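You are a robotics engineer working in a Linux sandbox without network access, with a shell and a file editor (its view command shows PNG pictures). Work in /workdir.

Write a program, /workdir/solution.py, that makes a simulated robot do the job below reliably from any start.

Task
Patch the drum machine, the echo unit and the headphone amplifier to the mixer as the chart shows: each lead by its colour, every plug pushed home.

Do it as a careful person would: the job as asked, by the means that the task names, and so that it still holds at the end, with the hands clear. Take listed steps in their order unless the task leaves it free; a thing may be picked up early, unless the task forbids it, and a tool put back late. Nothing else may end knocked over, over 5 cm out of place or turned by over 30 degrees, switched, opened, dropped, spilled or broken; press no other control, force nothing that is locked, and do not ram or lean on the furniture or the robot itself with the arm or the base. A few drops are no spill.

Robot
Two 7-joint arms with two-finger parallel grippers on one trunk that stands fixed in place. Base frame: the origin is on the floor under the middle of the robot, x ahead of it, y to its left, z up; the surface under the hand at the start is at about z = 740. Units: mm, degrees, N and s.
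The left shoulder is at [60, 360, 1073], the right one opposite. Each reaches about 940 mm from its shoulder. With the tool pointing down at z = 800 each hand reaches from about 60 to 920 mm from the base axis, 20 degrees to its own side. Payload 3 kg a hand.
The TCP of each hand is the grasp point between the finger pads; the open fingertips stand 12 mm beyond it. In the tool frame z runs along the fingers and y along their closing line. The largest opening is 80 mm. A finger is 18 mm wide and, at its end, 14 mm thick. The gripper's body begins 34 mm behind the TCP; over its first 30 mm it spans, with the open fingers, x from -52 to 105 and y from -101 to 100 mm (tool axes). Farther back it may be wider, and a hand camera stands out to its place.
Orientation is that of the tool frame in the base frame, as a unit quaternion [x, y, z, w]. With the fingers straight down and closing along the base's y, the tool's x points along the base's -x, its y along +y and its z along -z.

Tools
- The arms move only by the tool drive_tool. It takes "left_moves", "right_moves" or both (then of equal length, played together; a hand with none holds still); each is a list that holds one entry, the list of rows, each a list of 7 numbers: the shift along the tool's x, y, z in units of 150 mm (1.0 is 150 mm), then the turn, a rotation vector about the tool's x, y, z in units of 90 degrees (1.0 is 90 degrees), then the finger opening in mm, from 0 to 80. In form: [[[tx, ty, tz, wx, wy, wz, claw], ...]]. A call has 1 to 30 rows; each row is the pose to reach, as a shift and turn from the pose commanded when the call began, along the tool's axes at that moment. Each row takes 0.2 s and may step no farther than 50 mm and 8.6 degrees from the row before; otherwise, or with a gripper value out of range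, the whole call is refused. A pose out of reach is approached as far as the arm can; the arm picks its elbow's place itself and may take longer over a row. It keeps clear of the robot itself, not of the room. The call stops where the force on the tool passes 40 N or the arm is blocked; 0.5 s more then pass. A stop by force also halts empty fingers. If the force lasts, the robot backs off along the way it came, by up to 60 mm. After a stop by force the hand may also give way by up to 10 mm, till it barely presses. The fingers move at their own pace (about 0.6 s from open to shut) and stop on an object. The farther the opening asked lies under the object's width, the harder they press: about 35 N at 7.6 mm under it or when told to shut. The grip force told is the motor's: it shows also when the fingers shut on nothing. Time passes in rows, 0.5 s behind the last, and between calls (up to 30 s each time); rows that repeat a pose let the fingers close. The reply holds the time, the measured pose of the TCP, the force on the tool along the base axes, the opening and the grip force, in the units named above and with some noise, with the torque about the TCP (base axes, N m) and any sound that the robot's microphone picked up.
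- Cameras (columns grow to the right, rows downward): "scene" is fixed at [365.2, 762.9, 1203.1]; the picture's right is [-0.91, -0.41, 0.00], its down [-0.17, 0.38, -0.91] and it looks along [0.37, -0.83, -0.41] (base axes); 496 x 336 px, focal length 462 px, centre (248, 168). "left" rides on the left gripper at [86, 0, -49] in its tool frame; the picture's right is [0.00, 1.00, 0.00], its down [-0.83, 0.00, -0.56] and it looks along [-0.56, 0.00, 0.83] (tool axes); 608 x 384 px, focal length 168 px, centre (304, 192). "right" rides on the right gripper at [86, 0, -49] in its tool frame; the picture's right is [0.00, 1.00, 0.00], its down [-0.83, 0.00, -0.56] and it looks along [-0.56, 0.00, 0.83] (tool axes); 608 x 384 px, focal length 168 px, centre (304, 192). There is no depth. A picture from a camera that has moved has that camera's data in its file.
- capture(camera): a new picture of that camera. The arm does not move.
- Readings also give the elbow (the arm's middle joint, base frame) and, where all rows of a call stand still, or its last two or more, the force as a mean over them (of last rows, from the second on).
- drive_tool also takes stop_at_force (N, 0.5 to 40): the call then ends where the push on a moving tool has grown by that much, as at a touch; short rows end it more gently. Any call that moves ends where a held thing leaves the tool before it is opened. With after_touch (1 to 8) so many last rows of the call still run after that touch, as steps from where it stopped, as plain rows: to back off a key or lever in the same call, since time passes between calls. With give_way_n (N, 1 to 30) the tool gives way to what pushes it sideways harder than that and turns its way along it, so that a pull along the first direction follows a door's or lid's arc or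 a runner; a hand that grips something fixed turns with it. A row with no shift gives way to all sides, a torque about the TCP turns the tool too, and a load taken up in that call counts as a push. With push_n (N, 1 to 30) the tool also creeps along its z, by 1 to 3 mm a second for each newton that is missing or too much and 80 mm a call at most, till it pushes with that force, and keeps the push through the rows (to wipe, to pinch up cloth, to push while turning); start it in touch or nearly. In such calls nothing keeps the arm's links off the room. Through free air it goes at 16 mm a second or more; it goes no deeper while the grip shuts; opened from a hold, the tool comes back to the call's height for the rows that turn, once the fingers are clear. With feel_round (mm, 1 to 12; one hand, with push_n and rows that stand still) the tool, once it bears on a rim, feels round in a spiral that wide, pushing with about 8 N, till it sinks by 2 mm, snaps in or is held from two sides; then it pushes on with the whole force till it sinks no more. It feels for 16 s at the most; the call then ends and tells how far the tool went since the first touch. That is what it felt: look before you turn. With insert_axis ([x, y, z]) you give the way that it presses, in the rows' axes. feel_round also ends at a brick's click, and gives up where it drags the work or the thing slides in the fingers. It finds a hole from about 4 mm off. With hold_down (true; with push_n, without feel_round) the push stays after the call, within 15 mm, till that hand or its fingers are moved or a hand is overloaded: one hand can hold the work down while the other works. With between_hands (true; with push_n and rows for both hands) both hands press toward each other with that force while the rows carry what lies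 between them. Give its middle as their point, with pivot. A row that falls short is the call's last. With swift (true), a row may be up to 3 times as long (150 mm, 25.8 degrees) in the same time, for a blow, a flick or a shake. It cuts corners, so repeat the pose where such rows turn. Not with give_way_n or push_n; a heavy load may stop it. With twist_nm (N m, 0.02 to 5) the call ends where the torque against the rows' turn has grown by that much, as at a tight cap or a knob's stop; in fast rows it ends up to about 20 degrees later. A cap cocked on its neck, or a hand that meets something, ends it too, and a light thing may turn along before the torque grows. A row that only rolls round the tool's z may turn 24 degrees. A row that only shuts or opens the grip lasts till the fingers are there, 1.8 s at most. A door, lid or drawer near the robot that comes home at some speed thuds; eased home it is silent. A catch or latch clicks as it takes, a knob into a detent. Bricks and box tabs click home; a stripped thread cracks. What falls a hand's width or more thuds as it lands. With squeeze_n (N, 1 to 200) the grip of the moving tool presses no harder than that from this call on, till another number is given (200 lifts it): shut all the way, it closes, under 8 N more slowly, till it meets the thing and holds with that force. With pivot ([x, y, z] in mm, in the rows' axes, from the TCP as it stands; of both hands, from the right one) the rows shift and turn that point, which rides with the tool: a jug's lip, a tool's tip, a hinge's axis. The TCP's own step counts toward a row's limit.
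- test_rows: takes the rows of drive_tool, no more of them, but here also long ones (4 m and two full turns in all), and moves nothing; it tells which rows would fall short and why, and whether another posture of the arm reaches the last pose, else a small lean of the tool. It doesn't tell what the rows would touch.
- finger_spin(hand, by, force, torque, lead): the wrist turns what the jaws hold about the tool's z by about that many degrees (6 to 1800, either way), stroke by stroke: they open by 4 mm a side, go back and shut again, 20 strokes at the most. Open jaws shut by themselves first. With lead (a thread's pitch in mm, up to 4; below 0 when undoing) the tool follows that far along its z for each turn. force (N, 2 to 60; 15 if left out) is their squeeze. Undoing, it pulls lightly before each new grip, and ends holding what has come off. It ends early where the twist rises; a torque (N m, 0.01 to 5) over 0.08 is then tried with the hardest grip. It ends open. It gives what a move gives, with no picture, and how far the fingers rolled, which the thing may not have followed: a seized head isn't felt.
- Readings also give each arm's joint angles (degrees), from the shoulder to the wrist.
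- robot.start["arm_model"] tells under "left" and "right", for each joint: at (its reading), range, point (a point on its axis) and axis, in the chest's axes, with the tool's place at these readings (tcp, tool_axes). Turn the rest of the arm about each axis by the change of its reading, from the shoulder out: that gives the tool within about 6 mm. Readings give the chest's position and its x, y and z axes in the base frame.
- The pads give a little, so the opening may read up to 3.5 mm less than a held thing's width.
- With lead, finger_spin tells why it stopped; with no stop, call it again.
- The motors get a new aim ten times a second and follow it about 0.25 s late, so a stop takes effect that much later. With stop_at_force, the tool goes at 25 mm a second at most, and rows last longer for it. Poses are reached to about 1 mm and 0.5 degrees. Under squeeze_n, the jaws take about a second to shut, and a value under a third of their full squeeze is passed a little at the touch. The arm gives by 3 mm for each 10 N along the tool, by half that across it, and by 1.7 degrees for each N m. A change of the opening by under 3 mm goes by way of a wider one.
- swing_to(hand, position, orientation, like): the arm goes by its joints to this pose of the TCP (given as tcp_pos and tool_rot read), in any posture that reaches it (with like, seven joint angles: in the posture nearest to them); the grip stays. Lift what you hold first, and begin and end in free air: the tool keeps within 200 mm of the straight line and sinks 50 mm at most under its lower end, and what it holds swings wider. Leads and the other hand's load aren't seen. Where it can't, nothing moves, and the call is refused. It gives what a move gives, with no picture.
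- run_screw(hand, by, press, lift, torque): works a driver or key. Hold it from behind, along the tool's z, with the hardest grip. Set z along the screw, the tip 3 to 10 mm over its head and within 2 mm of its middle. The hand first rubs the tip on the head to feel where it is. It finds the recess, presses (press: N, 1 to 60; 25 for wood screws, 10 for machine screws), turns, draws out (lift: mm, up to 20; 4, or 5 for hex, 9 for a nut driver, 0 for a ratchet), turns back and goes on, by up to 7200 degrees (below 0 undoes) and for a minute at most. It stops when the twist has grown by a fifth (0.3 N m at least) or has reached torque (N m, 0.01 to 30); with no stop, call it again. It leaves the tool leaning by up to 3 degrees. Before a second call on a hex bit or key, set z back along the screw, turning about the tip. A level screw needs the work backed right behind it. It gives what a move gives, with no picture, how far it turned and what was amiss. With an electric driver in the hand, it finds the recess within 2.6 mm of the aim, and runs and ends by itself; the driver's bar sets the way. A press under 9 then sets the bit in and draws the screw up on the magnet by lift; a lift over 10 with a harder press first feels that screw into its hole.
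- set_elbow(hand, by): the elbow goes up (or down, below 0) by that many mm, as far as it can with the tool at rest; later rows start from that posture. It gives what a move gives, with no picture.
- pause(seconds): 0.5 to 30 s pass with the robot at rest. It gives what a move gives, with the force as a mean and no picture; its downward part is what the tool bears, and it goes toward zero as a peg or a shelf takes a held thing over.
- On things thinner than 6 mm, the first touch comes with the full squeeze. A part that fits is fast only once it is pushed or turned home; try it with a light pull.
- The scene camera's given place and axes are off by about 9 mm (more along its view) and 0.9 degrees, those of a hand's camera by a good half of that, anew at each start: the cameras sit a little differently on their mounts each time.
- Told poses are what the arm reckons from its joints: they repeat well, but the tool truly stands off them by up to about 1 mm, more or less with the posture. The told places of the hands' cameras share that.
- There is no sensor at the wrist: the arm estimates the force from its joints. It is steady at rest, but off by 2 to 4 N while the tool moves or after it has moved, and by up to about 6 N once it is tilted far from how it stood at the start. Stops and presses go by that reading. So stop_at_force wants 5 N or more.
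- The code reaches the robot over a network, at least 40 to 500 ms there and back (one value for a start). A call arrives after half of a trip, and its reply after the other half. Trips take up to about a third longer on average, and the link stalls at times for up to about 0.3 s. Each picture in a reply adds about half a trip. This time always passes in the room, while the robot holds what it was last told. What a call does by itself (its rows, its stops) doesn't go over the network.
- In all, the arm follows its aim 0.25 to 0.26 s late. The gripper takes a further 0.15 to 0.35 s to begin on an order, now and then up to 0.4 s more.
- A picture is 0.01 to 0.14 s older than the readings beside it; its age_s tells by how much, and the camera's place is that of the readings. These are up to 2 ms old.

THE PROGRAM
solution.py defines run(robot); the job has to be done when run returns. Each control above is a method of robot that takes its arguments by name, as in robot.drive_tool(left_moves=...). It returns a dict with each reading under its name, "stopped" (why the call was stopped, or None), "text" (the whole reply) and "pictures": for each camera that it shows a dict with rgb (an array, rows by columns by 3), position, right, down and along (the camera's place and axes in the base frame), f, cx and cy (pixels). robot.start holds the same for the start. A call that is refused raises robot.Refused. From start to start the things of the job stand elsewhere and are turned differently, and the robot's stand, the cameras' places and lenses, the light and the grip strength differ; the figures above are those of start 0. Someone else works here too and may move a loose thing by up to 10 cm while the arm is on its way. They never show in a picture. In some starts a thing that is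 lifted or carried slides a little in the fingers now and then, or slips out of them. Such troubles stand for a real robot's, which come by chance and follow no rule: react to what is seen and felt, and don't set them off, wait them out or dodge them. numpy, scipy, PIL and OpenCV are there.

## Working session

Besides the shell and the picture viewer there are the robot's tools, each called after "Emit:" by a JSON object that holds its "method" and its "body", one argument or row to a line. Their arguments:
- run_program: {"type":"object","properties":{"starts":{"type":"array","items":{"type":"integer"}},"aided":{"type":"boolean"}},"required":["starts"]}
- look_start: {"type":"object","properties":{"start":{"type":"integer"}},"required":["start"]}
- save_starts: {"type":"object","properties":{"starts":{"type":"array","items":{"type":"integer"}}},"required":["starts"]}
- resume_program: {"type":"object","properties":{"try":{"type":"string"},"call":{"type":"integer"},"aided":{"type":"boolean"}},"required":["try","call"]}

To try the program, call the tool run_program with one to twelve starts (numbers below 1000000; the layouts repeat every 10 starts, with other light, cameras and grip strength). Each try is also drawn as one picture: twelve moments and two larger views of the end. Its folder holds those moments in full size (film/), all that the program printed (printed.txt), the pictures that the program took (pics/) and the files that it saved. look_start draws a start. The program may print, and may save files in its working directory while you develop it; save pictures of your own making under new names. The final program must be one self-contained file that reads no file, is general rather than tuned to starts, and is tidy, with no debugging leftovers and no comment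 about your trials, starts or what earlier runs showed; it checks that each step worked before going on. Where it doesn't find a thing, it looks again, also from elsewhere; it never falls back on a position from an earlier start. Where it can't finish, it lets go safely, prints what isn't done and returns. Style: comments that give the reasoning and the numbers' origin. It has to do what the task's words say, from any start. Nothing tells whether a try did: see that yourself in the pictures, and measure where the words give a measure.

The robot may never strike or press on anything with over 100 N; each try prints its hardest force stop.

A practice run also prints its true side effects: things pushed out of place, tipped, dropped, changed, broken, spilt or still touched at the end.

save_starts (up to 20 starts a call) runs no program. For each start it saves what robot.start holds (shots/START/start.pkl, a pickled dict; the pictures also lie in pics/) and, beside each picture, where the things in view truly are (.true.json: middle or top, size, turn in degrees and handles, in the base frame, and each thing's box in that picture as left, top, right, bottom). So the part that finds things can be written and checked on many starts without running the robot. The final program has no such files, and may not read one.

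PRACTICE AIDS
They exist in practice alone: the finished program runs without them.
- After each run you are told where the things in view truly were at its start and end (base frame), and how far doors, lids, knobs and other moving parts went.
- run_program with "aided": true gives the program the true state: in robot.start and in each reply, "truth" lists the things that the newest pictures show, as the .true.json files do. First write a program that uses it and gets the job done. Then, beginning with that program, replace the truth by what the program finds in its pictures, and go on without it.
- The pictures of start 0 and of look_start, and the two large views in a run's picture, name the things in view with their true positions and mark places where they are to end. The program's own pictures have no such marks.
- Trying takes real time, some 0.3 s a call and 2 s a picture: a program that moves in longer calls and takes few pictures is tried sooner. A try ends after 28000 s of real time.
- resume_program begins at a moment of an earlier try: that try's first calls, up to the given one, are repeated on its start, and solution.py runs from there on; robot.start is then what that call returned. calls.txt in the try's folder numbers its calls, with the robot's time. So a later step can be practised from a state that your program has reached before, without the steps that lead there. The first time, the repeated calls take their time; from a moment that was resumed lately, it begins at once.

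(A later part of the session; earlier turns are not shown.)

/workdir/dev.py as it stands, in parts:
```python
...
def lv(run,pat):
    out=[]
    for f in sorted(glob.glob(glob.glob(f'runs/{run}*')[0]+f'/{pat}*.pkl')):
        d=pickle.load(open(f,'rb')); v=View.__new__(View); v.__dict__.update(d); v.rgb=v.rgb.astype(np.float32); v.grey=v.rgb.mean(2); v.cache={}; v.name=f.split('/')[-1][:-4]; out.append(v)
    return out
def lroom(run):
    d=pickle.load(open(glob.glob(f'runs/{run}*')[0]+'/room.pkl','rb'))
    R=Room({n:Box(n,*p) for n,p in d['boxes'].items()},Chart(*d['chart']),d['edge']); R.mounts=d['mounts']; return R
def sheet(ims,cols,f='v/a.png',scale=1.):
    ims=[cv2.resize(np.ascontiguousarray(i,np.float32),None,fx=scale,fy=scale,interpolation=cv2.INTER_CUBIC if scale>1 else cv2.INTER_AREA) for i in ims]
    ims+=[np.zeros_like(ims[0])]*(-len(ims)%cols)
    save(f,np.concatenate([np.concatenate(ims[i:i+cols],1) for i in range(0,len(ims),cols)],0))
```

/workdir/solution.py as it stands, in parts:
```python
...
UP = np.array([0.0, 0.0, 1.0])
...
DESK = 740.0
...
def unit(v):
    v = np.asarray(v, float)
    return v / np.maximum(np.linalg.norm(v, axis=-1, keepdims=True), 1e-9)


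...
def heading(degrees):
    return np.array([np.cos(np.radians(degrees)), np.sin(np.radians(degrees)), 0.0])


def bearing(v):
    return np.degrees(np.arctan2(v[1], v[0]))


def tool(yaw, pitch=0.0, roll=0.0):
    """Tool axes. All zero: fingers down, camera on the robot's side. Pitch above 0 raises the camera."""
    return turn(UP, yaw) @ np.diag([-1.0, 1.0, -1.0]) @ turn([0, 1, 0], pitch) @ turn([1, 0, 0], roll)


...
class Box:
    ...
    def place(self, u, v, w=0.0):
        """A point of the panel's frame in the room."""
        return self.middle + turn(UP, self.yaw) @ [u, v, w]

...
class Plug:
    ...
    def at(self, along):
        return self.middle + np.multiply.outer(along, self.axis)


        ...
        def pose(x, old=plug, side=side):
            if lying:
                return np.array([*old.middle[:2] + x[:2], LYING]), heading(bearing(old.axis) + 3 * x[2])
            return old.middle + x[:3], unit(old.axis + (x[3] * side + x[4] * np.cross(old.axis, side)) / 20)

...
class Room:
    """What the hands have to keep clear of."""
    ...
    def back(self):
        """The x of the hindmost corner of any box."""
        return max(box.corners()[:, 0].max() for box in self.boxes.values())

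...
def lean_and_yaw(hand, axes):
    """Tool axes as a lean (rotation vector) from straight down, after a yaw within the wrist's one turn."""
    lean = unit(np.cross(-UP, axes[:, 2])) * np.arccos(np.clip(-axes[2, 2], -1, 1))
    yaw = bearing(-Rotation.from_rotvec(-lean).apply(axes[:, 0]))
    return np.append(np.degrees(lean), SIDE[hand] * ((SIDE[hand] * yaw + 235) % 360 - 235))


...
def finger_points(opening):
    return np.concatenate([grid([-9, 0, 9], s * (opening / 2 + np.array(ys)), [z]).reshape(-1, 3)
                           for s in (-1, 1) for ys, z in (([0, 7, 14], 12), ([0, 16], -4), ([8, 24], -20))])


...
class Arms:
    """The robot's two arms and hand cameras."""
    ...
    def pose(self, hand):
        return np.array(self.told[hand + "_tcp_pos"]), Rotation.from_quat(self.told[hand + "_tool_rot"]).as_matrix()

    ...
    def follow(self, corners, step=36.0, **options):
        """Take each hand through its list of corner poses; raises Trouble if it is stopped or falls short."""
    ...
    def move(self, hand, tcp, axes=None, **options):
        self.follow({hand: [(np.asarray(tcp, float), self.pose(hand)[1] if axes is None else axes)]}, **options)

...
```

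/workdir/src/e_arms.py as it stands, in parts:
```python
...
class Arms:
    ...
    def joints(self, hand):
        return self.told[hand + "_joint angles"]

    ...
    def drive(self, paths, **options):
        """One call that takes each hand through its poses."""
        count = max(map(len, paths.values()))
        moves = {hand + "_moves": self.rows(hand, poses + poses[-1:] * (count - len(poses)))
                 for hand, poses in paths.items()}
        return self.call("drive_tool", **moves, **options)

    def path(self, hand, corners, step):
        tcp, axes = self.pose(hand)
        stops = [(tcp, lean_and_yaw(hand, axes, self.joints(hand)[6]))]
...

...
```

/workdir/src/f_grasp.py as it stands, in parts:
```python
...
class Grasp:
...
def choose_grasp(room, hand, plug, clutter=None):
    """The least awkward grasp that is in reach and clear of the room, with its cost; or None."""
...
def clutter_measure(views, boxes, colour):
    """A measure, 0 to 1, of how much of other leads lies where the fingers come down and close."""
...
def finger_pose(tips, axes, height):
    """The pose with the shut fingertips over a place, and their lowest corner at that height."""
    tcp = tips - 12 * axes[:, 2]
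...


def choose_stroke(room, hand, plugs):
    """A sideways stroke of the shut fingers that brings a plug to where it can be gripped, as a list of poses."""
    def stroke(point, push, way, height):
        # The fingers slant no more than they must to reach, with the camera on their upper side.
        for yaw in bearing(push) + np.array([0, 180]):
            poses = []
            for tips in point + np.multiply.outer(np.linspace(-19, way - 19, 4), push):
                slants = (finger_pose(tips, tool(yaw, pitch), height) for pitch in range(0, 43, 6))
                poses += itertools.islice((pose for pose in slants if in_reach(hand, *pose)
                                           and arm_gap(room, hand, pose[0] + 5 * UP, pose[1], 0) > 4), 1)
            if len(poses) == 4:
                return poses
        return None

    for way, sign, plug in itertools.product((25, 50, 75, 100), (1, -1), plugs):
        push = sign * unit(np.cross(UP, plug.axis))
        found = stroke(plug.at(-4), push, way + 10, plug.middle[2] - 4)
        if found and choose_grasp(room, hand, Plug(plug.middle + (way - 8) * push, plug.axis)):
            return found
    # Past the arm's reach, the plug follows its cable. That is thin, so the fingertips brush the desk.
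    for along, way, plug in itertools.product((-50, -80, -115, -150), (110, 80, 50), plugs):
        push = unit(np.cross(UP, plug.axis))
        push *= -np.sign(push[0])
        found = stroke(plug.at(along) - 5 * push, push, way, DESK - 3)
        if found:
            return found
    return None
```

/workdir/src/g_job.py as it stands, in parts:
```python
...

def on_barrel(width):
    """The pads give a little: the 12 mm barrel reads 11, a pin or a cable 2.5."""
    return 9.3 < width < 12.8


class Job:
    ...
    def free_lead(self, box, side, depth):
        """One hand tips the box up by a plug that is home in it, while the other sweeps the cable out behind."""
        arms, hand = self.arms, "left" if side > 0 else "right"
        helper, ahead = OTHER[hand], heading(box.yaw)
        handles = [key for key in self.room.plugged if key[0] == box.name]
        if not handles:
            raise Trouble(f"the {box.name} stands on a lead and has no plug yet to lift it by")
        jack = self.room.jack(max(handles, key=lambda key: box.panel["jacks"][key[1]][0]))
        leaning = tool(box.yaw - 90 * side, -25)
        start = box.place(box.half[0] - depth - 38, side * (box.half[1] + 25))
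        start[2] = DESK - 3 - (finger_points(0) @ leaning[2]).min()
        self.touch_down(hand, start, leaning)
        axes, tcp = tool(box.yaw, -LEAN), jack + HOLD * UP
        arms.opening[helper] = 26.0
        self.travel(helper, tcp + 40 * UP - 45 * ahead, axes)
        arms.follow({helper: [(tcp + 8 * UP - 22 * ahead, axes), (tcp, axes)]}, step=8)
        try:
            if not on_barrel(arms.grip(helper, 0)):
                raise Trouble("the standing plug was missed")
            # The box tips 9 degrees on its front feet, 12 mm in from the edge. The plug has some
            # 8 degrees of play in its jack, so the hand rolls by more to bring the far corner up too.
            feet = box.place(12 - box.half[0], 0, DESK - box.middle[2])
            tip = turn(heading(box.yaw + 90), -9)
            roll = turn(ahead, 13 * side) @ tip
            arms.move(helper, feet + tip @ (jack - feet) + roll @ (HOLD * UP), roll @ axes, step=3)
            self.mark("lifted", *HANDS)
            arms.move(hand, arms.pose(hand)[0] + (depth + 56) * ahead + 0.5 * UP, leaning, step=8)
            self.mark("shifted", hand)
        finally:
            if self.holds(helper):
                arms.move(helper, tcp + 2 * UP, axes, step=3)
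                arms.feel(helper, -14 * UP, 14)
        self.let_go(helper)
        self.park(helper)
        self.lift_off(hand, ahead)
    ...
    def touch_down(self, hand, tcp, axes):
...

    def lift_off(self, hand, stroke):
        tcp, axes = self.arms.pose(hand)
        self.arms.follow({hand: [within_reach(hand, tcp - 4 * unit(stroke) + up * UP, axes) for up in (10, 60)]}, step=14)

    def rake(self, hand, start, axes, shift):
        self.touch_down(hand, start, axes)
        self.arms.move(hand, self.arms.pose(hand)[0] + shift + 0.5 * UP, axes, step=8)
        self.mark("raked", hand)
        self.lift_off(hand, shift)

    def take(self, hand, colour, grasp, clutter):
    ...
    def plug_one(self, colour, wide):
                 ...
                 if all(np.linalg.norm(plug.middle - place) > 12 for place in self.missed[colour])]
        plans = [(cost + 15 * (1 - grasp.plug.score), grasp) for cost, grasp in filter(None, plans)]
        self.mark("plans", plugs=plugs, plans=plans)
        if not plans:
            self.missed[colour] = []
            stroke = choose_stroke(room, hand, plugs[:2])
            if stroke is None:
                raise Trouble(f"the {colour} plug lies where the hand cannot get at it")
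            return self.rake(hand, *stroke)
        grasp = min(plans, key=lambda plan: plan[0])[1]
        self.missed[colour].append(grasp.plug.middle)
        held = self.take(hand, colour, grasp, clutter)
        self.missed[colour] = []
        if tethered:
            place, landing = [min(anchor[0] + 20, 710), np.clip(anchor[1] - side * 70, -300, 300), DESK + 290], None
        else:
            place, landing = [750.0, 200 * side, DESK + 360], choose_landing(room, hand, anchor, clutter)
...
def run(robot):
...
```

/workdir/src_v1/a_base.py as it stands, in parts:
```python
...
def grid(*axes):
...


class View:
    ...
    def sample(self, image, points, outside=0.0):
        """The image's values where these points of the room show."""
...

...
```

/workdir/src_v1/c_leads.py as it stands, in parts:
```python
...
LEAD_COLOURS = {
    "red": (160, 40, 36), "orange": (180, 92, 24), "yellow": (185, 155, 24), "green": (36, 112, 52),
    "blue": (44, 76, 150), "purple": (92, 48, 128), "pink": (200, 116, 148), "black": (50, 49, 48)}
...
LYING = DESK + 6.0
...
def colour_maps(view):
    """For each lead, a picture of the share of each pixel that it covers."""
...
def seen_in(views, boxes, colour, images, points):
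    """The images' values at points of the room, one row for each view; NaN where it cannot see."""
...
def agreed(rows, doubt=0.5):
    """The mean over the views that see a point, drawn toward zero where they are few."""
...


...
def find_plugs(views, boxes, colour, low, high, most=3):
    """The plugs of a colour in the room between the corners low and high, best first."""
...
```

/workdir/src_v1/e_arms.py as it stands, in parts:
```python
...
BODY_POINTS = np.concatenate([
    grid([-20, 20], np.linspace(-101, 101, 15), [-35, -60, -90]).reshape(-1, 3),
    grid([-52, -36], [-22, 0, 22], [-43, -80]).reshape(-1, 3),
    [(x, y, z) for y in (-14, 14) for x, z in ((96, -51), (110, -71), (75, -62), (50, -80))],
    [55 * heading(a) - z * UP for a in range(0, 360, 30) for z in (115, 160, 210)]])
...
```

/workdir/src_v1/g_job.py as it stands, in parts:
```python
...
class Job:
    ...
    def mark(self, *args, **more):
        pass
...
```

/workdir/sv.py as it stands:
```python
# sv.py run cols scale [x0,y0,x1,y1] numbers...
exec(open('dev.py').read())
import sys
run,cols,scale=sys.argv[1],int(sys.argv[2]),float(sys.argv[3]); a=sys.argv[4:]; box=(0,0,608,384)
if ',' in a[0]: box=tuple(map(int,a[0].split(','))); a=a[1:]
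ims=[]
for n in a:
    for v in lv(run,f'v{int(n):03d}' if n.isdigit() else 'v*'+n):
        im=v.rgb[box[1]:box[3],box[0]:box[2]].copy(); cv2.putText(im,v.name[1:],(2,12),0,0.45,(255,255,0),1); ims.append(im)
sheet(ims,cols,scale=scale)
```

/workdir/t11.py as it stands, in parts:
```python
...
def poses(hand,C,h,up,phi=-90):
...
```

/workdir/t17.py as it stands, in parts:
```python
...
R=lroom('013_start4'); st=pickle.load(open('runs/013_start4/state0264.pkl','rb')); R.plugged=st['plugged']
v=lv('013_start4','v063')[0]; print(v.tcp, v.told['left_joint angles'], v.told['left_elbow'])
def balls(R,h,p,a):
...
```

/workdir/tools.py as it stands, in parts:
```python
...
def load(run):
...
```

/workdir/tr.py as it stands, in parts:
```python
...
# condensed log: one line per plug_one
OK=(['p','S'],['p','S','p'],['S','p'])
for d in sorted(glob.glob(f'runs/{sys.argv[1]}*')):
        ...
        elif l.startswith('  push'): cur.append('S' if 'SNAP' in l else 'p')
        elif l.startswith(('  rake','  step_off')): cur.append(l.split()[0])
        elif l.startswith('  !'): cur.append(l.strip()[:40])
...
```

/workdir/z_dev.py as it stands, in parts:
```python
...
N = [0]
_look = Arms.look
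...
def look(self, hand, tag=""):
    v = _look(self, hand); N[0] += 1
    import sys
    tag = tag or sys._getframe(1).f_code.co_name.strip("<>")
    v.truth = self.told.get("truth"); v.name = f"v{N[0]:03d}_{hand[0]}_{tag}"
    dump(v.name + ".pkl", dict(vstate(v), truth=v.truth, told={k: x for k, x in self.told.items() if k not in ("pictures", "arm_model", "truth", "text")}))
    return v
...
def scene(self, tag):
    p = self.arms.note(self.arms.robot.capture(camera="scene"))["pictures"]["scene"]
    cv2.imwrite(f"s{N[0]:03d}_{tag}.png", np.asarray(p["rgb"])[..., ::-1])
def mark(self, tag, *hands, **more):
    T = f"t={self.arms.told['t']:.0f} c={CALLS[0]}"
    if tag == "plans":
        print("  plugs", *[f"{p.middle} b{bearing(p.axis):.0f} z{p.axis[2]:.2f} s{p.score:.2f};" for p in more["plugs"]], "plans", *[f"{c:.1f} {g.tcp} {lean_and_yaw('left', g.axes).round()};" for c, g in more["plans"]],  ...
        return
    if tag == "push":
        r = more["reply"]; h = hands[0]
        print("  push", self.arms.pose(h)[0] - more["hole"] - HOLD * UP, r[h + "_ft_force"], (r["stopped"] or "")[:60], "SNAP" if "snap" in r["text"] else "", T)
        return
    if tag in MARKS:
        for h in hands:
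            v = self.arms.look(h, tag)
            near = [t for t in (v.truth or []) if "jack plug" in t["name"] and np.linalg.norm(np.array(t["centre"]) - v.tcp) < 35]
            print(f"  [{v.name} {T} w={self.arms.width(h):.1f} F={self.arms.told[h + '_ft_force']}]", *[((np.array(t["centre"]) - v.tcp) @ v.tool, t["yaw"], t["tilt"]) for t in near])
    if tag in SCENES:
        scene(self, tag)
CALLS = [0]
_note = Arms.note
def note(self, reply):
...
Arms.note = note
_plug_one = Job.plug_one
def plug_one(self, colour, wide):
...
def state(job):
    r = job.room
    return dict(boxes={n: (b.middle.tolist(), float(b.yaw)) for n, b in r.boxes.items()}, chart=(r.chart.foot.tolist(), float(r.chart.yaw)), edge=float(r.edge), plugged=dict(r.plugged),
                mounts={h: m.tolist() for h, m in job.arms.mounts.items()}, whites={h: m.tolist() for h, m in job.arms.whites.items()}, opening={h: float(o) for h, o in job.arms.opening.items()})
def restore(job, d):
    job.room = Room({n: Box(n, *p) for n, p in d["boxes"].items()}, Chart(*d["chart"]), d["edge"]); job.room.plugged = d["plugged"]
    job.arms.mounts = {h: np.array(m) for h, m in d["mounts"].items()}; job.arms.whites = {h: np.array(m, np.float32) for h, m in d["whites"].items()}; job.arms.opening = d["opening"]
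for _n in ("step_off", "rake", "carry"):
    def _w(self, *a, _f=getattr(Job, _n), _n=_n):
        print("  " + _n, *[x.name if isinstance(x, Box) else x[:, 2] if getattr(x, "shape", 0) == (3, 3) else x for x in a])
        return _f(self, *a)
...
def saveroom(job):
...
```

```bash
cd /workdir; python - <<'E'
s=open('src/f_grasp.py').read()
s=s.replace('''    for way, sign, plug in itertools.product((25, 50, 75, 100), (1, -1), plugs):
        push = sign * unit(np.cross(UP, plug.axis))
        found = stroke(plug.at(-4), push, way + 10, plug.middle[2] - 4)
        if found and choose_grasp(room, hand, Plug(plug.middle + (way - 8) * push, plug.axis)):
            return found
    # Past the arm's reach, the plug follows its cable. That is thin, so the fingertips brush the desk.
    for along, way, plug in itertools.product((-50, -80, -115, -150), (110, 80, 50), plugs):
        push = unit(np.cross(UP, plug.axis))
        push *= -np.sign(push[0])
        found = stroke(plug.at(along) - 5 * push, push, way, DESK - 3)
        if found:
            return found
    return None
''','''    def on_barrel(angles, along):
        for way, angle, plug in itertools.product((25, 50, 75, 100), angles, plugs):
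            push = heading(bearing(plug.axis) + angle)
            found = stroke(plug.at(along), push, way + 10, plug.middle[2] - 4)
            if found and choose_grasp(room, hand, Plug(plug.middle + (way - 8) * push, plug.axis)):
                return found
        return None

    def on_cable():
        # The plug follows its cable. That is thin, so the fingertips brush the desk.
        for along, way, plug in itertools.product((-50, -80, -115, -150), (110, 80, 50), plugs):
            push = unit(np.cross(UP, plug.axis))
            push *= np.sign(push[0] * (room.back() + 70 - plug.middle[0]))
            found = stroke(plug.at(along) - 5 * push, push, way, DESK - 3)
            if found:
                return found
        return None

    return on_barrel((90, -90), -4) or on_cable() or on_barrel((135, -135, 180), 22)
''').replace("on_barrel","at_barrel").replace("on_cable","at_cable")
open('src/f_grasp.py','w').write(s)
s=open('src/g_job.py').read()
s=s.replace('''        leaning = tool(box.yaw - 90 * side, -25)
        start = box.place(box.half[0] - depth - 38, side * (box.half[1] + 25))
        start[2] = DESK - 3 - (finger_points(0) @ leaning[2]).min()
        self.touch_down(hand, start, leaning)
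''','''        tips = box.place(box.half[0] - depth - 38, side * (box.half[1] + 20))
        self.touch_down(hand, *finger_pose(tips, tool(box.yaw - 90 * side, -25), DESK - 3))
''').replace("(depth + 56) * ahead + 0.5 * UP, leaning, step=8)","(depth + 56) * ahead + 0.5 * UP, step=8)")
s=s.replace('''    def rake(self, hand, start, axes, shift):
        self.touch_down(hand, start, axes)
        self.arms.move(hand, self.arms.pose(hand)[0] + shift + 0.5 * UP, axes, step=8)
        self.mark("raked", hand)
        self.lift_off(hand, shift)
''','''    def rake(self, hand, poses):
        self.touch_down(hand, *poses[0])
        rise = (self.arms.pose(hand)[0][2] - poses[0][0][2] + 0.5) * UP
        self.arms.follow({hand: [(tcp + rise, axes) for tcp, axes in poses[1:]]}, step=8)
        self.mark("raked", hand)
        self.lift_off(hand, poses[-1][0] - poses[0][0])
''').replace("return self.rake(hand, *stroke)","return self.rake(hand, stroke)")
open('src/g_job.py','w').write(s)

s=open('z_dev.py').read()
s=s.replace('''N = [0]
''','''N = [0]
_print = print
def print(*a):
    with open("log.txt", "a") as f: _print(*a, file=f)
''',1)
s=s.replace("v = _look(self, hand); N[0] += 1","v = _look(self, hand); N[0] += 1")
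s=s.replace('self.arms.note(self.arms.robot.capture(camera="scene"))','self.arms.call("capture", camera="scene")')
s=s.replace("lean_and_yaw('left', g.axes).round()","lean_and_yaw('left', g.axes, 0).round()")
s=s.replace('''"SNAP" if "snap" in r["text"] else ""''','''"SNAP" if "snap" in str(r.get("heard")) else ""''').replace('(r["stopped"] or "")[:60]','"stop" if r["stopped"] else ""')
s=s.replace('''F={self.arms.told[h + '_ft_force']}]"''','''F={self.arms.told[h + '_ft_force']} M={self.arms.told[h + '_wrist_torque']} q3={self.arms.joints(h)[2]}]"''')
i=s.index('_note = Arms.note'); j=s.index('_plug_one = Job.plug_one')
s=s[:i]+'''_call = Arms.call
def call(self, control, **a):
    reply = _call(self, control, **a)
    CALLS[0] += 1
    if reply.get("heard") and "snap" not in reply["heard"]: print("  !", reply["heard"], reply["t"], CALLS[0])
    if control == "swing_to": print("  swing", a["hand"], np.array(self.joints(a["hand"])), reply["stopped"])
    return reply
Arms.call = call
'''+s[j:]
s=s.replace('''opening={h: float(o) for h, o in job.arms.opening.items()})''','''opening={h: float(o) for h, o in job.arms.opening.items()},
                landings={c: None if p is None else p.tolist() for c, p in job.landings.items()})''')
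s=s.replace('''job.arms.opening = d["opening"]''','''job.arms.opening = d["opening"]
    job.landings = {c: None if p is None else np.array(p) for c, p in d.get("landings", {}).items()}''')
s=s.replace('("step_off", "rake", "carry")','("free_lead", "rake", "aim", "lay_down")').replace("x.name if isinstance(x, Box) else","x.name if isinstance(x, Box) else [p[0] for p in x[::3]] if isinstance(x, list) else")
s+='''_track = Room.track
def track(self, box, views):
    old = np.append(box.middle, box.yaw); _track(self, box, views); d = np.append(box.middle, box.yaw) - old
    if np.abs(d).max() > 2.5: print("  track", box.name, d)
Room.track = track
'''
open('z_dev.py','w').write(s)
s=open('tr.py').read()
s=s.replace("'  step_off'","'  free_lead','  track'").replace("(['p','S'],['p','S','p'],['S','p'])","(['p','S'],['p','S','p'],['S','p'],['p','p','S'])")
open('tr.py','w').write(s)
E
cat > build.sh <<'E'
#!/bin/bash
cd /workdir
if [ "$1" = dev ]; then cat src/*.py z_dev.py exp.py > solution.py; else cat src/*.py | grep -v 'self\.mark(' > solution.py; fi
python -m py_compile solution.py && wc -l solution.py
E
cat > mkres.py <<'E'
# mkres.py run call 'code' -> exp.py that restores that state and runs code
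import sys,pickle,glob
d=pickle.load(open(glob.glob(f'runs/{sys.argv[1]}*')[0]+f'/state{int(sys.argv[2]):04d}.pkl','rb'))
open('exp.py','w').write(f'''def run(robot):
    job = Job(robot); restore(job, {d!r}); saveroom(job); CALLS[0] = {int(sys.argv[2])}
'''+''.join('    '+l+'\n' for l in sys.argv[3].split('\n')))
E
grep -n "^== red" runs/013_start1/printed.txt | head -1; sed -n 126,131p runs/013_start1/calls.txt
python mkres.py 013_start1 128 'job.park(*HANDS)
for k in range(3):
    try: job.plug_one("red", False)
    except Trouble as e: print("T", e); job.mark("trouble", *HANDS); break
    if len(job.open_ends("red")) < 2: break'; ./build.sh dev
```

```text
13:== red KICK wide=False t=219 c=128 v=30
126 214.0 s capture
127 214.1 s capture
128 219.1 s drive_tool
129 223.1 s drive_tool
130 223.2 s capture
131 225.2 s drive_tool
1461 solution.py
```

Emit:
{"method": "resume_program", "body": {
  "try": "013_start1",
  "call": 128,
  "aided": true
}}

```text
start 1: the program crashed; ended at 260 s after 18 calls; force stops 0; side effects: mix yellow lead a is still touched; picture: runs/014_start1/film.png
truly, at the start (base frame, mm): red jack plug middle [673.0, 257.0, 747.0], turned 104.0 degrees; red jack plug middle [742.0, -74.0, 746.0], turned 22.0 degrees; orange patch lead middle [751.0, 181.0, 743.0]; orange jack plug middle [721.0, 348.0, 746.0], turned -171.0 degrees; orange jack plug middle [781.0, 15.0, 746.0], turned 30.0 degrees; yellow patch lead middle [791.0, 172.0, 743.0]; yellow jack plug middle [759.0, 338.0, 746.0], turned -170.0 degrees; yellow jack plug middle [823.0, 6.0, 746.0], turned 12.0 degrees; green patch lead middle [870.0, 151.0, 743.0]; green jack plug middle [878.0, 320.0, 746.0], turned -179.0 degrees; green jack plug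 middle [862.0, -17.0, 746.0], turned 177.0 degrees; blue patch lead middle [757.0, -365.0, 743.0]; blue jack plug middle [749.0, -196.0, 746.0], turned 2.0 degrees; blue jack plug middle [765.0, -534.0, 746.0], turned -19.0 degrees; purple patch lead middle [806.0, -343.0, 743.0]; purple jack plug middle [810.0, -174.0, 746.0], turned 15.0 degrees
truly, at the end (base frame, mm): red patch lead middle [708.0, 92.0, 743.0]; red jack plug middle [673.0, 257.0, 748.0], turned 103.0 degrees; red jack plug middle [742.0, -74.0, 746.0], turned 33.0 degrees; orange patch lead middle [751.0, 181.0, 743.0]; orange jack plug middle [721.0, 348.0, 746.0], turned -171.0 degrees; orange jack plug middle [781.0, 15.0, 746.0], turned 30.0 degrees; yellow patch lead middle [732.0, -6.0, 860.0]; yellow jack plug middle [694.0, 68.0, 797.0], turned -88.0 degrees; yellow jack plug middle [685.0, -50.0, 801.0], turned 93.0 degrees; green patch lead middle [870.0, 151.0, 743.0]; green jack plug middle [878.0, 320.0, 746.0], turned -179.0 degrees; green jack plug middle [862.0, -17.0, 746.0], turned 177.0 degrees; blue patch lead middle [757.0, -365.0, 743.0]; blue jack plug middle [749.0, -196.0, 746.0], turned 2.0 degrees; purple patch lead middle [806.0, -343.0, 743.0]; purple jack plug middle [810.0, -174.0, 746.0], turned 15.0 degrees
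Traceback (most recent call last):
  File "solution.py", line 1459, in run
    try: job.plug_one("red", False)
         ~~~~~~~~~~~~^^^^^^^^^^^^^^
  File "solution.py", line 1430, in plug_one
    return _plug_one(self, colour, wide)
  File "solution.py", line 1270, in plug_one
    return self.free_lead(*trap)
           ~~~~~~~~~~~~~~^^^^^^^
  File "solution.py", line 1444, in _w
    return _f(self, *a)
  File "solution.py", line 1061, in free_lead
    self.mark("lifted", *HANDS)
    ~~~~~~~~~^^^^^^^^^^^^^^^^^^
  File "solution.py", line 1410, in mark
    if tag in MARKS:
              ^^^^^
NameError: name 'MARKS' is not defined
```

```bash
cd /workdir; echo 'MARKS = "trouble lifted shifted back raked".split(); SCENES = "trouble left lifted shifted back raked".split()' >> z_dev.py; ./build.sh dev
```

```text
1462 solution.py
```

Emit:
{"method": "resume_program", "body": {
  "try": "013_start1",
  "call": 128,
  "aided": true
}}

```text
start 1: the program ran to its end; ended at 264 s after 25 calls; force stops 1, the hardest at 40 N; side effects: mix yellow lead a is still touched; picture: runs/015_start1/film.png
truly, at the start (base frame, mm): red jack plug middle [673.0, 257.0, 747.0], turned 104.0 degrees; red jack plug middle [742.0, -74.0, 746.0], turned 22.0 degrees; orange patch lead middle [751.0, 181.0, 743.0]; orange jack plug middle [721.0, 348.0, 746.0], turned -171.0 degrees; orange jack plug middle [781.0, 15.0, 746.0], turned 30.0 degrees; yellow patch lead middle [791.0, 172.0, 743.0]; yellow jack plug middle [759.0, 338.0, 746.0], turned -170.0 degrees; yellow jack plug middle [823.0, 6.0, 746.0], turned 12.0 degrees; green patch lead middle [870.0, 151.0, 743.0]; green jack plug middle [878.0, 320.0, 746.0], turned -179.0 degrees; green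 jack plug middle [862.0, -17.0, 746.0], turned 177.0 degrees; blue patch lead middle [757.0, -365.0, 743.0]; blue jack plug middle [749.0, -196.0, 746.0], turned 2.0 degrees; blue jack plug middle [765.0, -534.0, 746.0], turned -19.0 degrees; purple patch lead middle [806.0, -343.0, 743.0]; purple jack plug middle [810.0, -174.0, 746.0], turned 15.0 degrees
truly, at the end (base frame, mm): red patch lead middle [717.0, 94.0, 743.0]; red jack plug middle [702.0, 262.0, 747.0], turned 97.0 degrees; orange patch lead middle [751.0, 181.0, 743.0]; orange jack plug middle [721.0, 348.0, 746.0], turned -171.0 degrees; orange jack plug middle [781.0, 15.0, 746.0], turned 30.0 degrees; yellow patch lead middle [732.0, -8.0, 860.0]; yellow jack plug middle [694.0, 65.0, 797.0], turned -89.0 degrees; yellow jack plug middle [685.0, -50.0, 801.0], turned 93.0 degrees; green patch lead middle [870.0, 151.0, 743.0]; green jack plug middle [878.0, 320.0, 746.0], turned -179.0 degrees; green jack plug middle [862.0, -17.0, 746.0], turned 177.0 degrees; pink jack plug middle [842.0, -213.0, 746.0], turned 0.0 degrees; black jack plug middle [851.0, -118.0, 746.0], turned 6.0 degrees; drum machine middle [648.0, 124.0, 766.0], turned -88.0 degrees; mixer middle [640.0, -100.0, 770.0], turned -90.0 degrees; patch chart middle [1026.0, -133.0, 873.0], turned -98.0 degrees
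```

```bash
cd /workdir; cut -c1-260 runs/015_start1/log.txt; python sv.py 015_start1 2 0.9 lifted trouble
```

```text
  swing left [-13.4  19.7  -1.1  98.    0.6  62.2 -14.5] None
== red KICK wide=False t=224 c=130 v=0
  free_lead drum machine 1 33.0
  [v005_l_lifted t=257 c=144 w=0.0 F=[0.7, -0.4, 0.0] M=[-0.1, 0.07, 0.15] q3=26.3]
  [v006_r_lifted t=257 c=144 w=11.5 F=[0.3, 0.6, -5.1] M=[-0.45, -0.01, -0.07] q3=-5.0] (array([ 3.3, -0.2,  7.7]), -89.0, 14)
T stopped in row 7 (left hand): the force on the tool passed its limit at 40 N (the readings are from after the stop); the commanded pose is now the measured one
  [v007_l_trouble t=263 c=150 w=0.0 F=[0.4, 0.2, 0.8] M=[-0.08, 0.01, 0.07] q3=24.1]
  [v008_r_trouble t=263 c=150 w=11.2 F=[-2.2, -1.6, 1.7] M=[0.19, -0.1, 0.01] q3=4.3] (array([3.4, 0.3, 7.5]), -89.0, 1)
```

View /workdir/v/a.png

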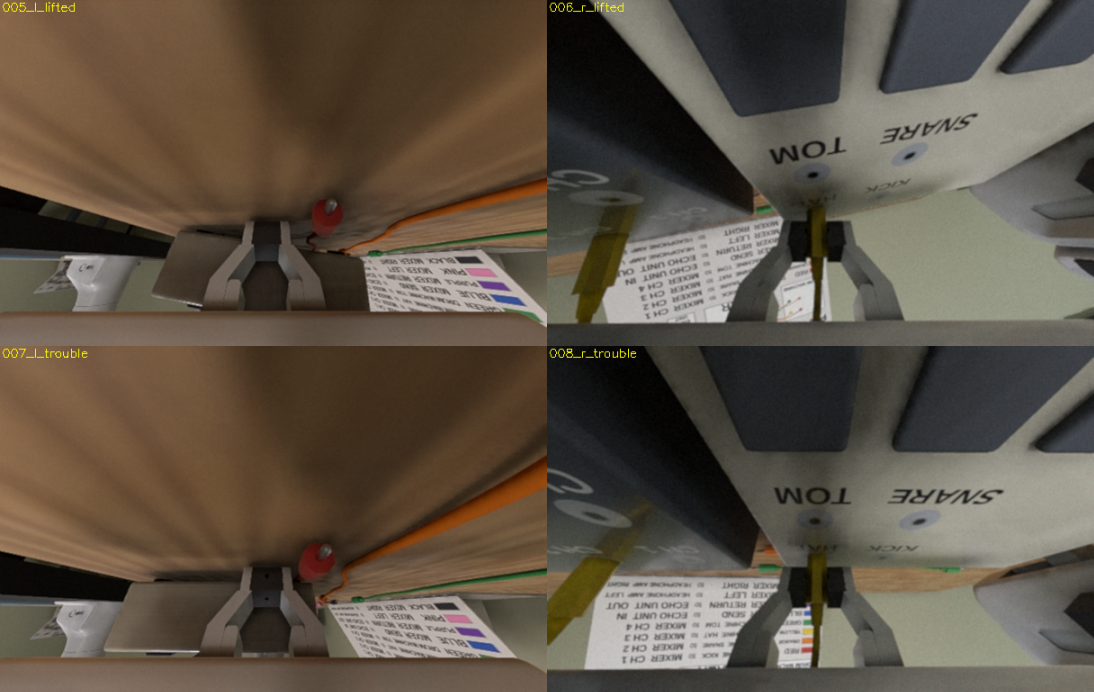

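```bash
cd /workdir; python - <<'E'
exec(open('dev.py').read())
for v in lv('015_start1','v00[57]'): print(v.tcp, (v.tcp+finger_points(0)@v.tool.T)[:,2].min(), (v.tcp+BODY_POINTS@v.tool.T)[:,2].min(), v.told['left_joint angles'])
s=open('src/g_job.py').read()
s=s.replace('''            arms.move(hand, arms.pose(hand)[0] + (depth + 56) * ahead + 0.5 * UP, step=8)
''','''            self.sweep(hand, stroke)
''').replace('''        self.touch_down(hand, *finger_pose(tips, tool(box.yaw - 90 * side, -25), DESK - 3))
''','''        stroke = [finger_pose(tips + way * ahead, tool(box.yaw - 90 * side, -25), DESK - 3) for way in (0, depth + 56)]
        self.touch_down(hand, *stroke[0])
''')
s=s.replace('''        rise = (self.arms.pose(hand)[0][2] - poses[0][0][2] + 0.5) * UP
        self.arms.follow({hand: [(tcp + rise, axes) for tcp, axes in poses[1:]]}, step=8)
''','''        self.sweep(hand, poses)
''')
s=s.replace('''    def lift_off(self''','''    def sweep(self, hand, poses):
        """From a touch of the desk along the poses, 1.2 mm over it: the rubber pads stick where they rub."""
        arms = self.arms
        rise = (arms.pose(hand)[0][2] - poses[0][0][2] + 1.2) * UP
        arms.move(hand, poses[0][0] + rise, poses[0][1])
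        for tcp, axes in poses[1:]:
            for _ in range(4):
                if not arms.drive({hand: arms.path(hand, [(tcp + rise, axes)], 5)[:30]}, stop_at_force=12)["stopped"]:
                    break
                self.mark("rubbed", hand)
                arms.move(hand, arms.pose(hand)[0] + 1.5 * UP)
                rise += 0.8 * UP

    def lift_off(self''')
open('src/g_job.py','w').write(s)
E
sed -i 's/MARKS = "trouble lifted/MARKS = "rubbed trouble lifted/' z_dev.py; ./build.sh dev
```

```text
[644.  232.6 754.8] 740.0690195482163 760.100443541046 [-17.4, 43.2, 26.3, 115.5, 18.6, 24.2, -103.9]
[680.  233.9 754.9] 740.154133833646 760.3320700437773 [-15.2, 46.7, 24.1, 107.4, 16.3, 28.6, -101.8]
1475 solution.py
```

Emit:
{"method": "resume_program", "body": {
  "try": "013_start1",
  "call": 128,
  "aided": true
}}

```text
start 1: the program ran to its end; ended at 377 s after 85 calls; force stops 0; side effects: none; picture: runs/016_start1/film.png
truly, at the start (base frame, mm): red jack plug middle [673.0, 257.0, 747.0], turned 104.0 degrees; red jack plug middle [742.0, -74.0, 746.0], turned 22.0 degrees; orange patch lead middle [751.0, 181.0, 743.0]; orange jack plug middle [721.0, 348.0, 746.0], turned -171.0 degrees; orange jack plug middle [781.0, 15.0, 746.0], turned 30.0 degrees; yellow patch lead middle [791.0, 172.0, 743.0]; yellow jack plug middle [759.0, 338.0, 746.0], turned -170.0 degrees; yellow jack plug middle [823.0, 6.0, 746.0], turned 12.0 degrees; green patch lead middle [870.0, 151.0, 743.0]; green jack plug middle [878.0, 320.0, 746.0], turned -179.0 degrees; green jack plug middle [862.0, -17.0, 746.0], turned 177.0 degrees; blue patch lead middle [757.0, -365.0, 743.0]; blue jack plug middle [749.0, -196.0, 746.0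], turned 2.0 degrees; blue jack plug middle [765.0, -534.0, 746.0], turned -19.0 degrees; purple patch lead middle [806.0, -343.0, 743.0]; purple jack plug middle [810.0, -174.0, 746.0], turned 15.0 degrees
truly, at the end (base frame, mm): red patch lead middle [777.0, 140.0, 787.0]; red jack plug middle [692.0, 109.0, 796.0], turned -87.0 degrees; red jack plug middle [806.0, 264.0, 746.0], turned -167.0 degrees; orange patch lead middle [740.0, 153.0, 744.0]; orange jack plug middle [783.0, 145.0, 746.0], turned -174.0 degrees; orange jack plug middle [681.0, 298.0, 746.0], turned -161.0 degrees; yellow patch lead middle [733.0, -7.0, 860.0]; yellow jack plug middle [694.0, 67.0, 796.0], turned -89.0 degrees; yellow jack plug middle [685.0, -50.0, 801.0], turned 93.0 degrees; green patch lead middle [870.0, 151.0, 743.0]; green jack plug middle [878.0, 320.0, 746.0], turned -179.0 degrees; green jack plug middle [862.0, -17.0, 746.0], turned 177.0 degrees; blue patch lead middle [757.0, -365.0, 743.0]; blue jack plug middle [749.0, -196.0, 746.0], turned 2.0 degrees; blue jack plug middle [765.0, -534.0, 746.0], turned -19.0 degrees; purple patch lead middle [806.0, -343.0, 743.0]
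```

```bash
cd /workdir; cut -c1-200 runs/016_start1/log.txt | tail -n +3; python sv.py 016_start1 2 0.8 9 10 11 12
```

```text
  free_lead drum machine 1 33.0
  [v005_l_lifted t=256 c=144 w=0.0 F=[0.0, -1.1, -0.6] M=[-0.03, 0.09, 0.14] q3=26.6]
  [v006_r_lifted t=256 c=144 w=11.5 F=[2.8, -1.1, -2.3] M=[-0.51, 0.03, -0.2] q3=-6.3] (array([3.3, 0.6, 7.8]), -89.0, 14)
  [v007_l_shifted t=261 c=149 w=0.0 F=[-0.6, -0.1, -0.9] M=[-0.23, -0.03, 0.23] q3=21.7] (array([33.5,  8.3, -4.6]), 20.0, 91)
  [v008_l_back t=276 c=158 w=0.0 F=[-0.5, 0.9, -1.5] M=[-0.33, 0.04, 0.14] q3=23.1]
== red KICK wide=False t=276 c=160 v=8
  plugs [739.7 263.4 746. ] b99 z0.00 s0.93; [739.8 -70.  746. ] b-87 z0.00 s0.88; plans 1.8 [739.7 263.4 753.5] [ 0. -0.  0. 91.]; t=287 c=168
  ! thud 341.5 194
  aim left ('drum machine', 'KICK') [796.5 284.6 786. ]
  track drum machine [-2.9  1.8  0.   1. ]
  push [1.3 0.3 5.1] [2.5, 0.2, 0.1] stop  t=364 c=207
  push [0.8 0.1 0.5] [0.1, -0.7, -0.5] stop SNAP t=371 c=208
  push [0.8 0.1 0.5] [0.9, 1.1, 0.3] stop  t=373 c=209
```

View /workdir/v/a.png

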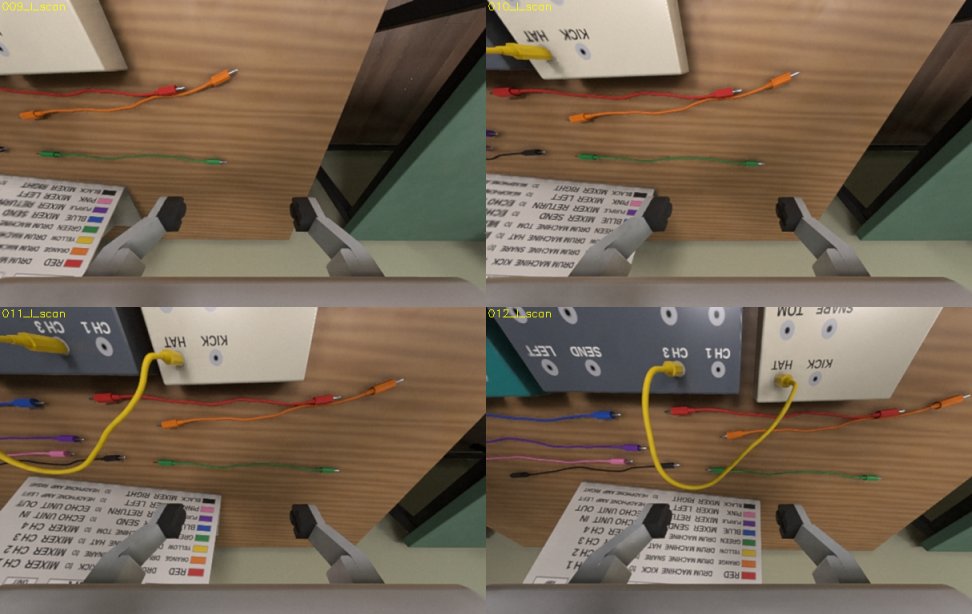

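```bash
cd /workdir; python sv.py 016_start1 2 2 180,60,430,300 13 14; python - <<'E'
exec(open('dev.py').read())
R=lroom('016_start1'); V=lv('016_start1','v0*scan')[4:]; m=clutter_measure(V,R.boxes,'red'); print(m(np.array([739.7,263.4,753.5]),tool(91),26))
E
sed -n 170,182p runs/016_start1/calls.txt
```

```text
0.05209244330499268
170 294.4 s capture
171 295.6 s drive_tool
172 295.7 s capture
173 297.4 s drive_tool
174 298.6 s drive_tool
175 300.5 s drive_tool
176 302.1 s drive_tool
177 303.1 s drive_tool
178 308.2 s drive_tool
179 311.5 s drive_tool
180 316.1 s drive_tool
181 317.5 s drive_tool
182 318.3 s drive_tool
```

View /workdir/v/a.png

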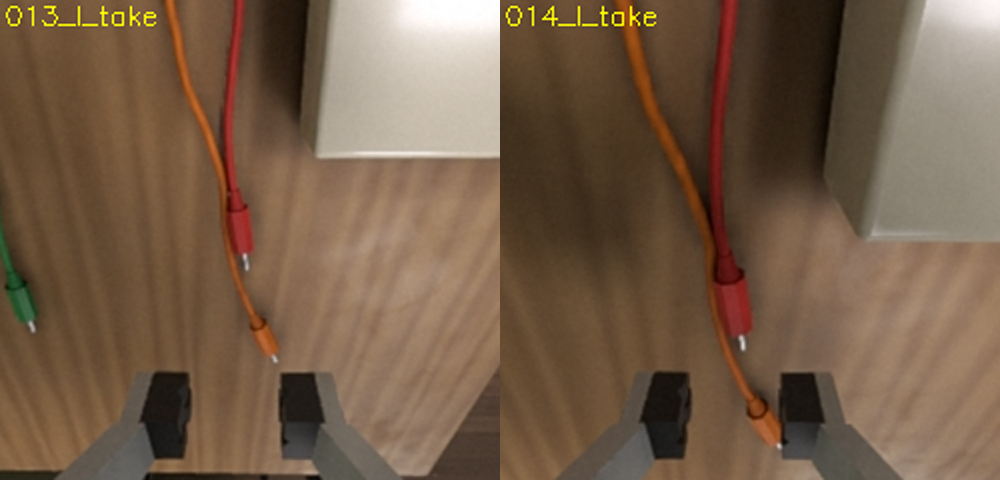

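```bash
cd /workdir; cat > t18.py <<'E'
exec(open('dev.py').read())
import re,os,sys
def takes(run):
    d=glob.glob(f'runs/{run}*')[0]; f=d+'/log.txt' if os.path.exists(d+'/log.txt') else d+'/printed.txt'
    C=[(int(m[2]),m[1]) for m in re.finditer(r'== (\w+) .* v=(\d+)',open(f).read())]
    V=lv(run,'v*take')
    for a,b in zip(V[::2],V[1::2]):
        n=int(a.name[1:4]); yield [c for k,c in C if k<n][-1],[a,b]
def beside(views,boxes,plug):
    across=unit(np.cross(UP,plug.axis))
    spots=plug.at(np.linspace(-9,9,4))[:,None]+np.multiply.outer([s*y for s in (-1,1) for y in (8.5,10.5,13,16,19,22,25)],across)
    spots[...,2]=DESK+3
    ims=[np.max(list(colour_maps(v).values()),0) for v in views]
    return agreed(seen_in(views,boxes,None,ims,spots),0.01)
if __name__=='__main__':
  for run in sys.argv[1:]:
    R=lroom(run); o=[]
    for c,V in list(takes(run))[:16]:
        p=V[1].tcp+45*V[1].tool[:,2]
        P=find_plugs(V,R.boxes,c,np.maximum(p-[18,18,10],[0,-9e9,LYING]),p+[18,18,10])
        if not P: o.append(c[:3]+' -'); continue
        b=beside(V,R.boxes,P[0]); o.append(f'{V[0].name[1:4]}{c[:3]} {np.sort(b,0)[-2:].mean(0).max():.2f}')
    print(run,' | '.join(o))
E
python t18.py 016_start1 013_start4 013_start6 013_start7 013_start8
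```

```text
016_start1 013red 0.80
013_start4 021yel 0.08 | 027yel 0.29 | 035red 0.24 | 041red 0.26 | 077gre 0.16 | 083gre 0.09 | 091ora 0.12 | 106ora 0.07 | 114blu 0.95 | 120blu 0.70 | 129pur 0.89 | 135pur 0.59 | 143pin 0.30 | 149pin 0.12 | 158bla 0.20 | bla -
013_start6 021yel 0.09 | 030yel 0.85 | 038red 0.40 | 044red 0.30 | 052gre 0.41 | 058gre 0.34 | 067ora 0.15 | 073ora 0.09 | 081blu 1.00 | 097blu 0.99 | 113blu 1.00 | 129blu 0.98 | 145blu 1.00 | 161blu 1.00 | 177blu 1.00 | 193blu 1.00
013_start7 021yel 0.22 | 030yel 0.25 | 038red 0.33 | 044red 0.65 | 052gre 0.57 | 061gre 0.69 | 069ora 0.07 | 075ora 0.07 | 083blu 0.74 | 099blu 0.26 | 115blu 0.55 | 131blu 0.45 | 147blu 0.40 | 163blu 0.65 | 199pur 0.44 | 215pur 0.58
013_start8 021yel 0.28 | 027yel 0.69 | 041yel 0.84 | 049red 0.32 | 055red 0.28 | 063gre 0.25 | 069gre 0.12 | 077ora 0.39 | 083ora 0.13 | 091blu 0.89 | 197pur 0.80 | 213pur 0.18 | 229pur 0.15 | 245pur 0.77 | 261pur 0.54 | 311pin 0.18
```

```bash
cd /workdir; cat > t19.py <<'E'
exec(open('t18.py').read().split("if __name__")[0])
ims=[]
for run in sys.argv[1:]:
    R=lroom(run); o=[]
    for c,V in list(takes(run))[:13]:
        p=V[1].tcp+45*V[1].tool[:,2]
        P=find_plugs(V,R.boxes,c,np.maximum(p-[18,18,10],[0,-9e9,LYING]),p+[18,18,10])
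        if not P: continue
        plug=P[0]; across=unit(np.cross(UP,plug.axis)); Y=[s*y for s in (-1,1) for y in (8.5,10.5,13,16,19,22,25)]
        spots=plug.at(np.linspace(-9,9,4))[:,None]+np.multiply.outer(Y,across); spots[...,2]=DESK+3
        b={n:np.sort(agreed(seen_in(V,R.boxes,None,[colour_maps(v)[n] for v in V],spots),0.01),0)[-2:].mean(0) for n in LEAD_COLOURS if n!=c}
        n=max(b,key=lambda n:b[n].max())
        if b[n].max()>0.4:
            t=f'{V[0].name[1:4]}{c[:3]} {n[:3]} {b[n].max():.2f}@{Y[b[n].argmax()]}'; o.append(t)
            g=plug.middle+grid(np.arange(40,-40,-.5),np.arange(-40,40,.5))@np.array([plug.axis,across]); im=V[1].sample(V[1].rgb,g); cv2.putText(im,t[3:],(2,12),0,0.4,(255,255,0),1); ims.append(im)
sheet(ims,7)
E
python t19.py 016_start1 013_start4 013_start6 013_start7 013_start8
```

```text
(no output)
```

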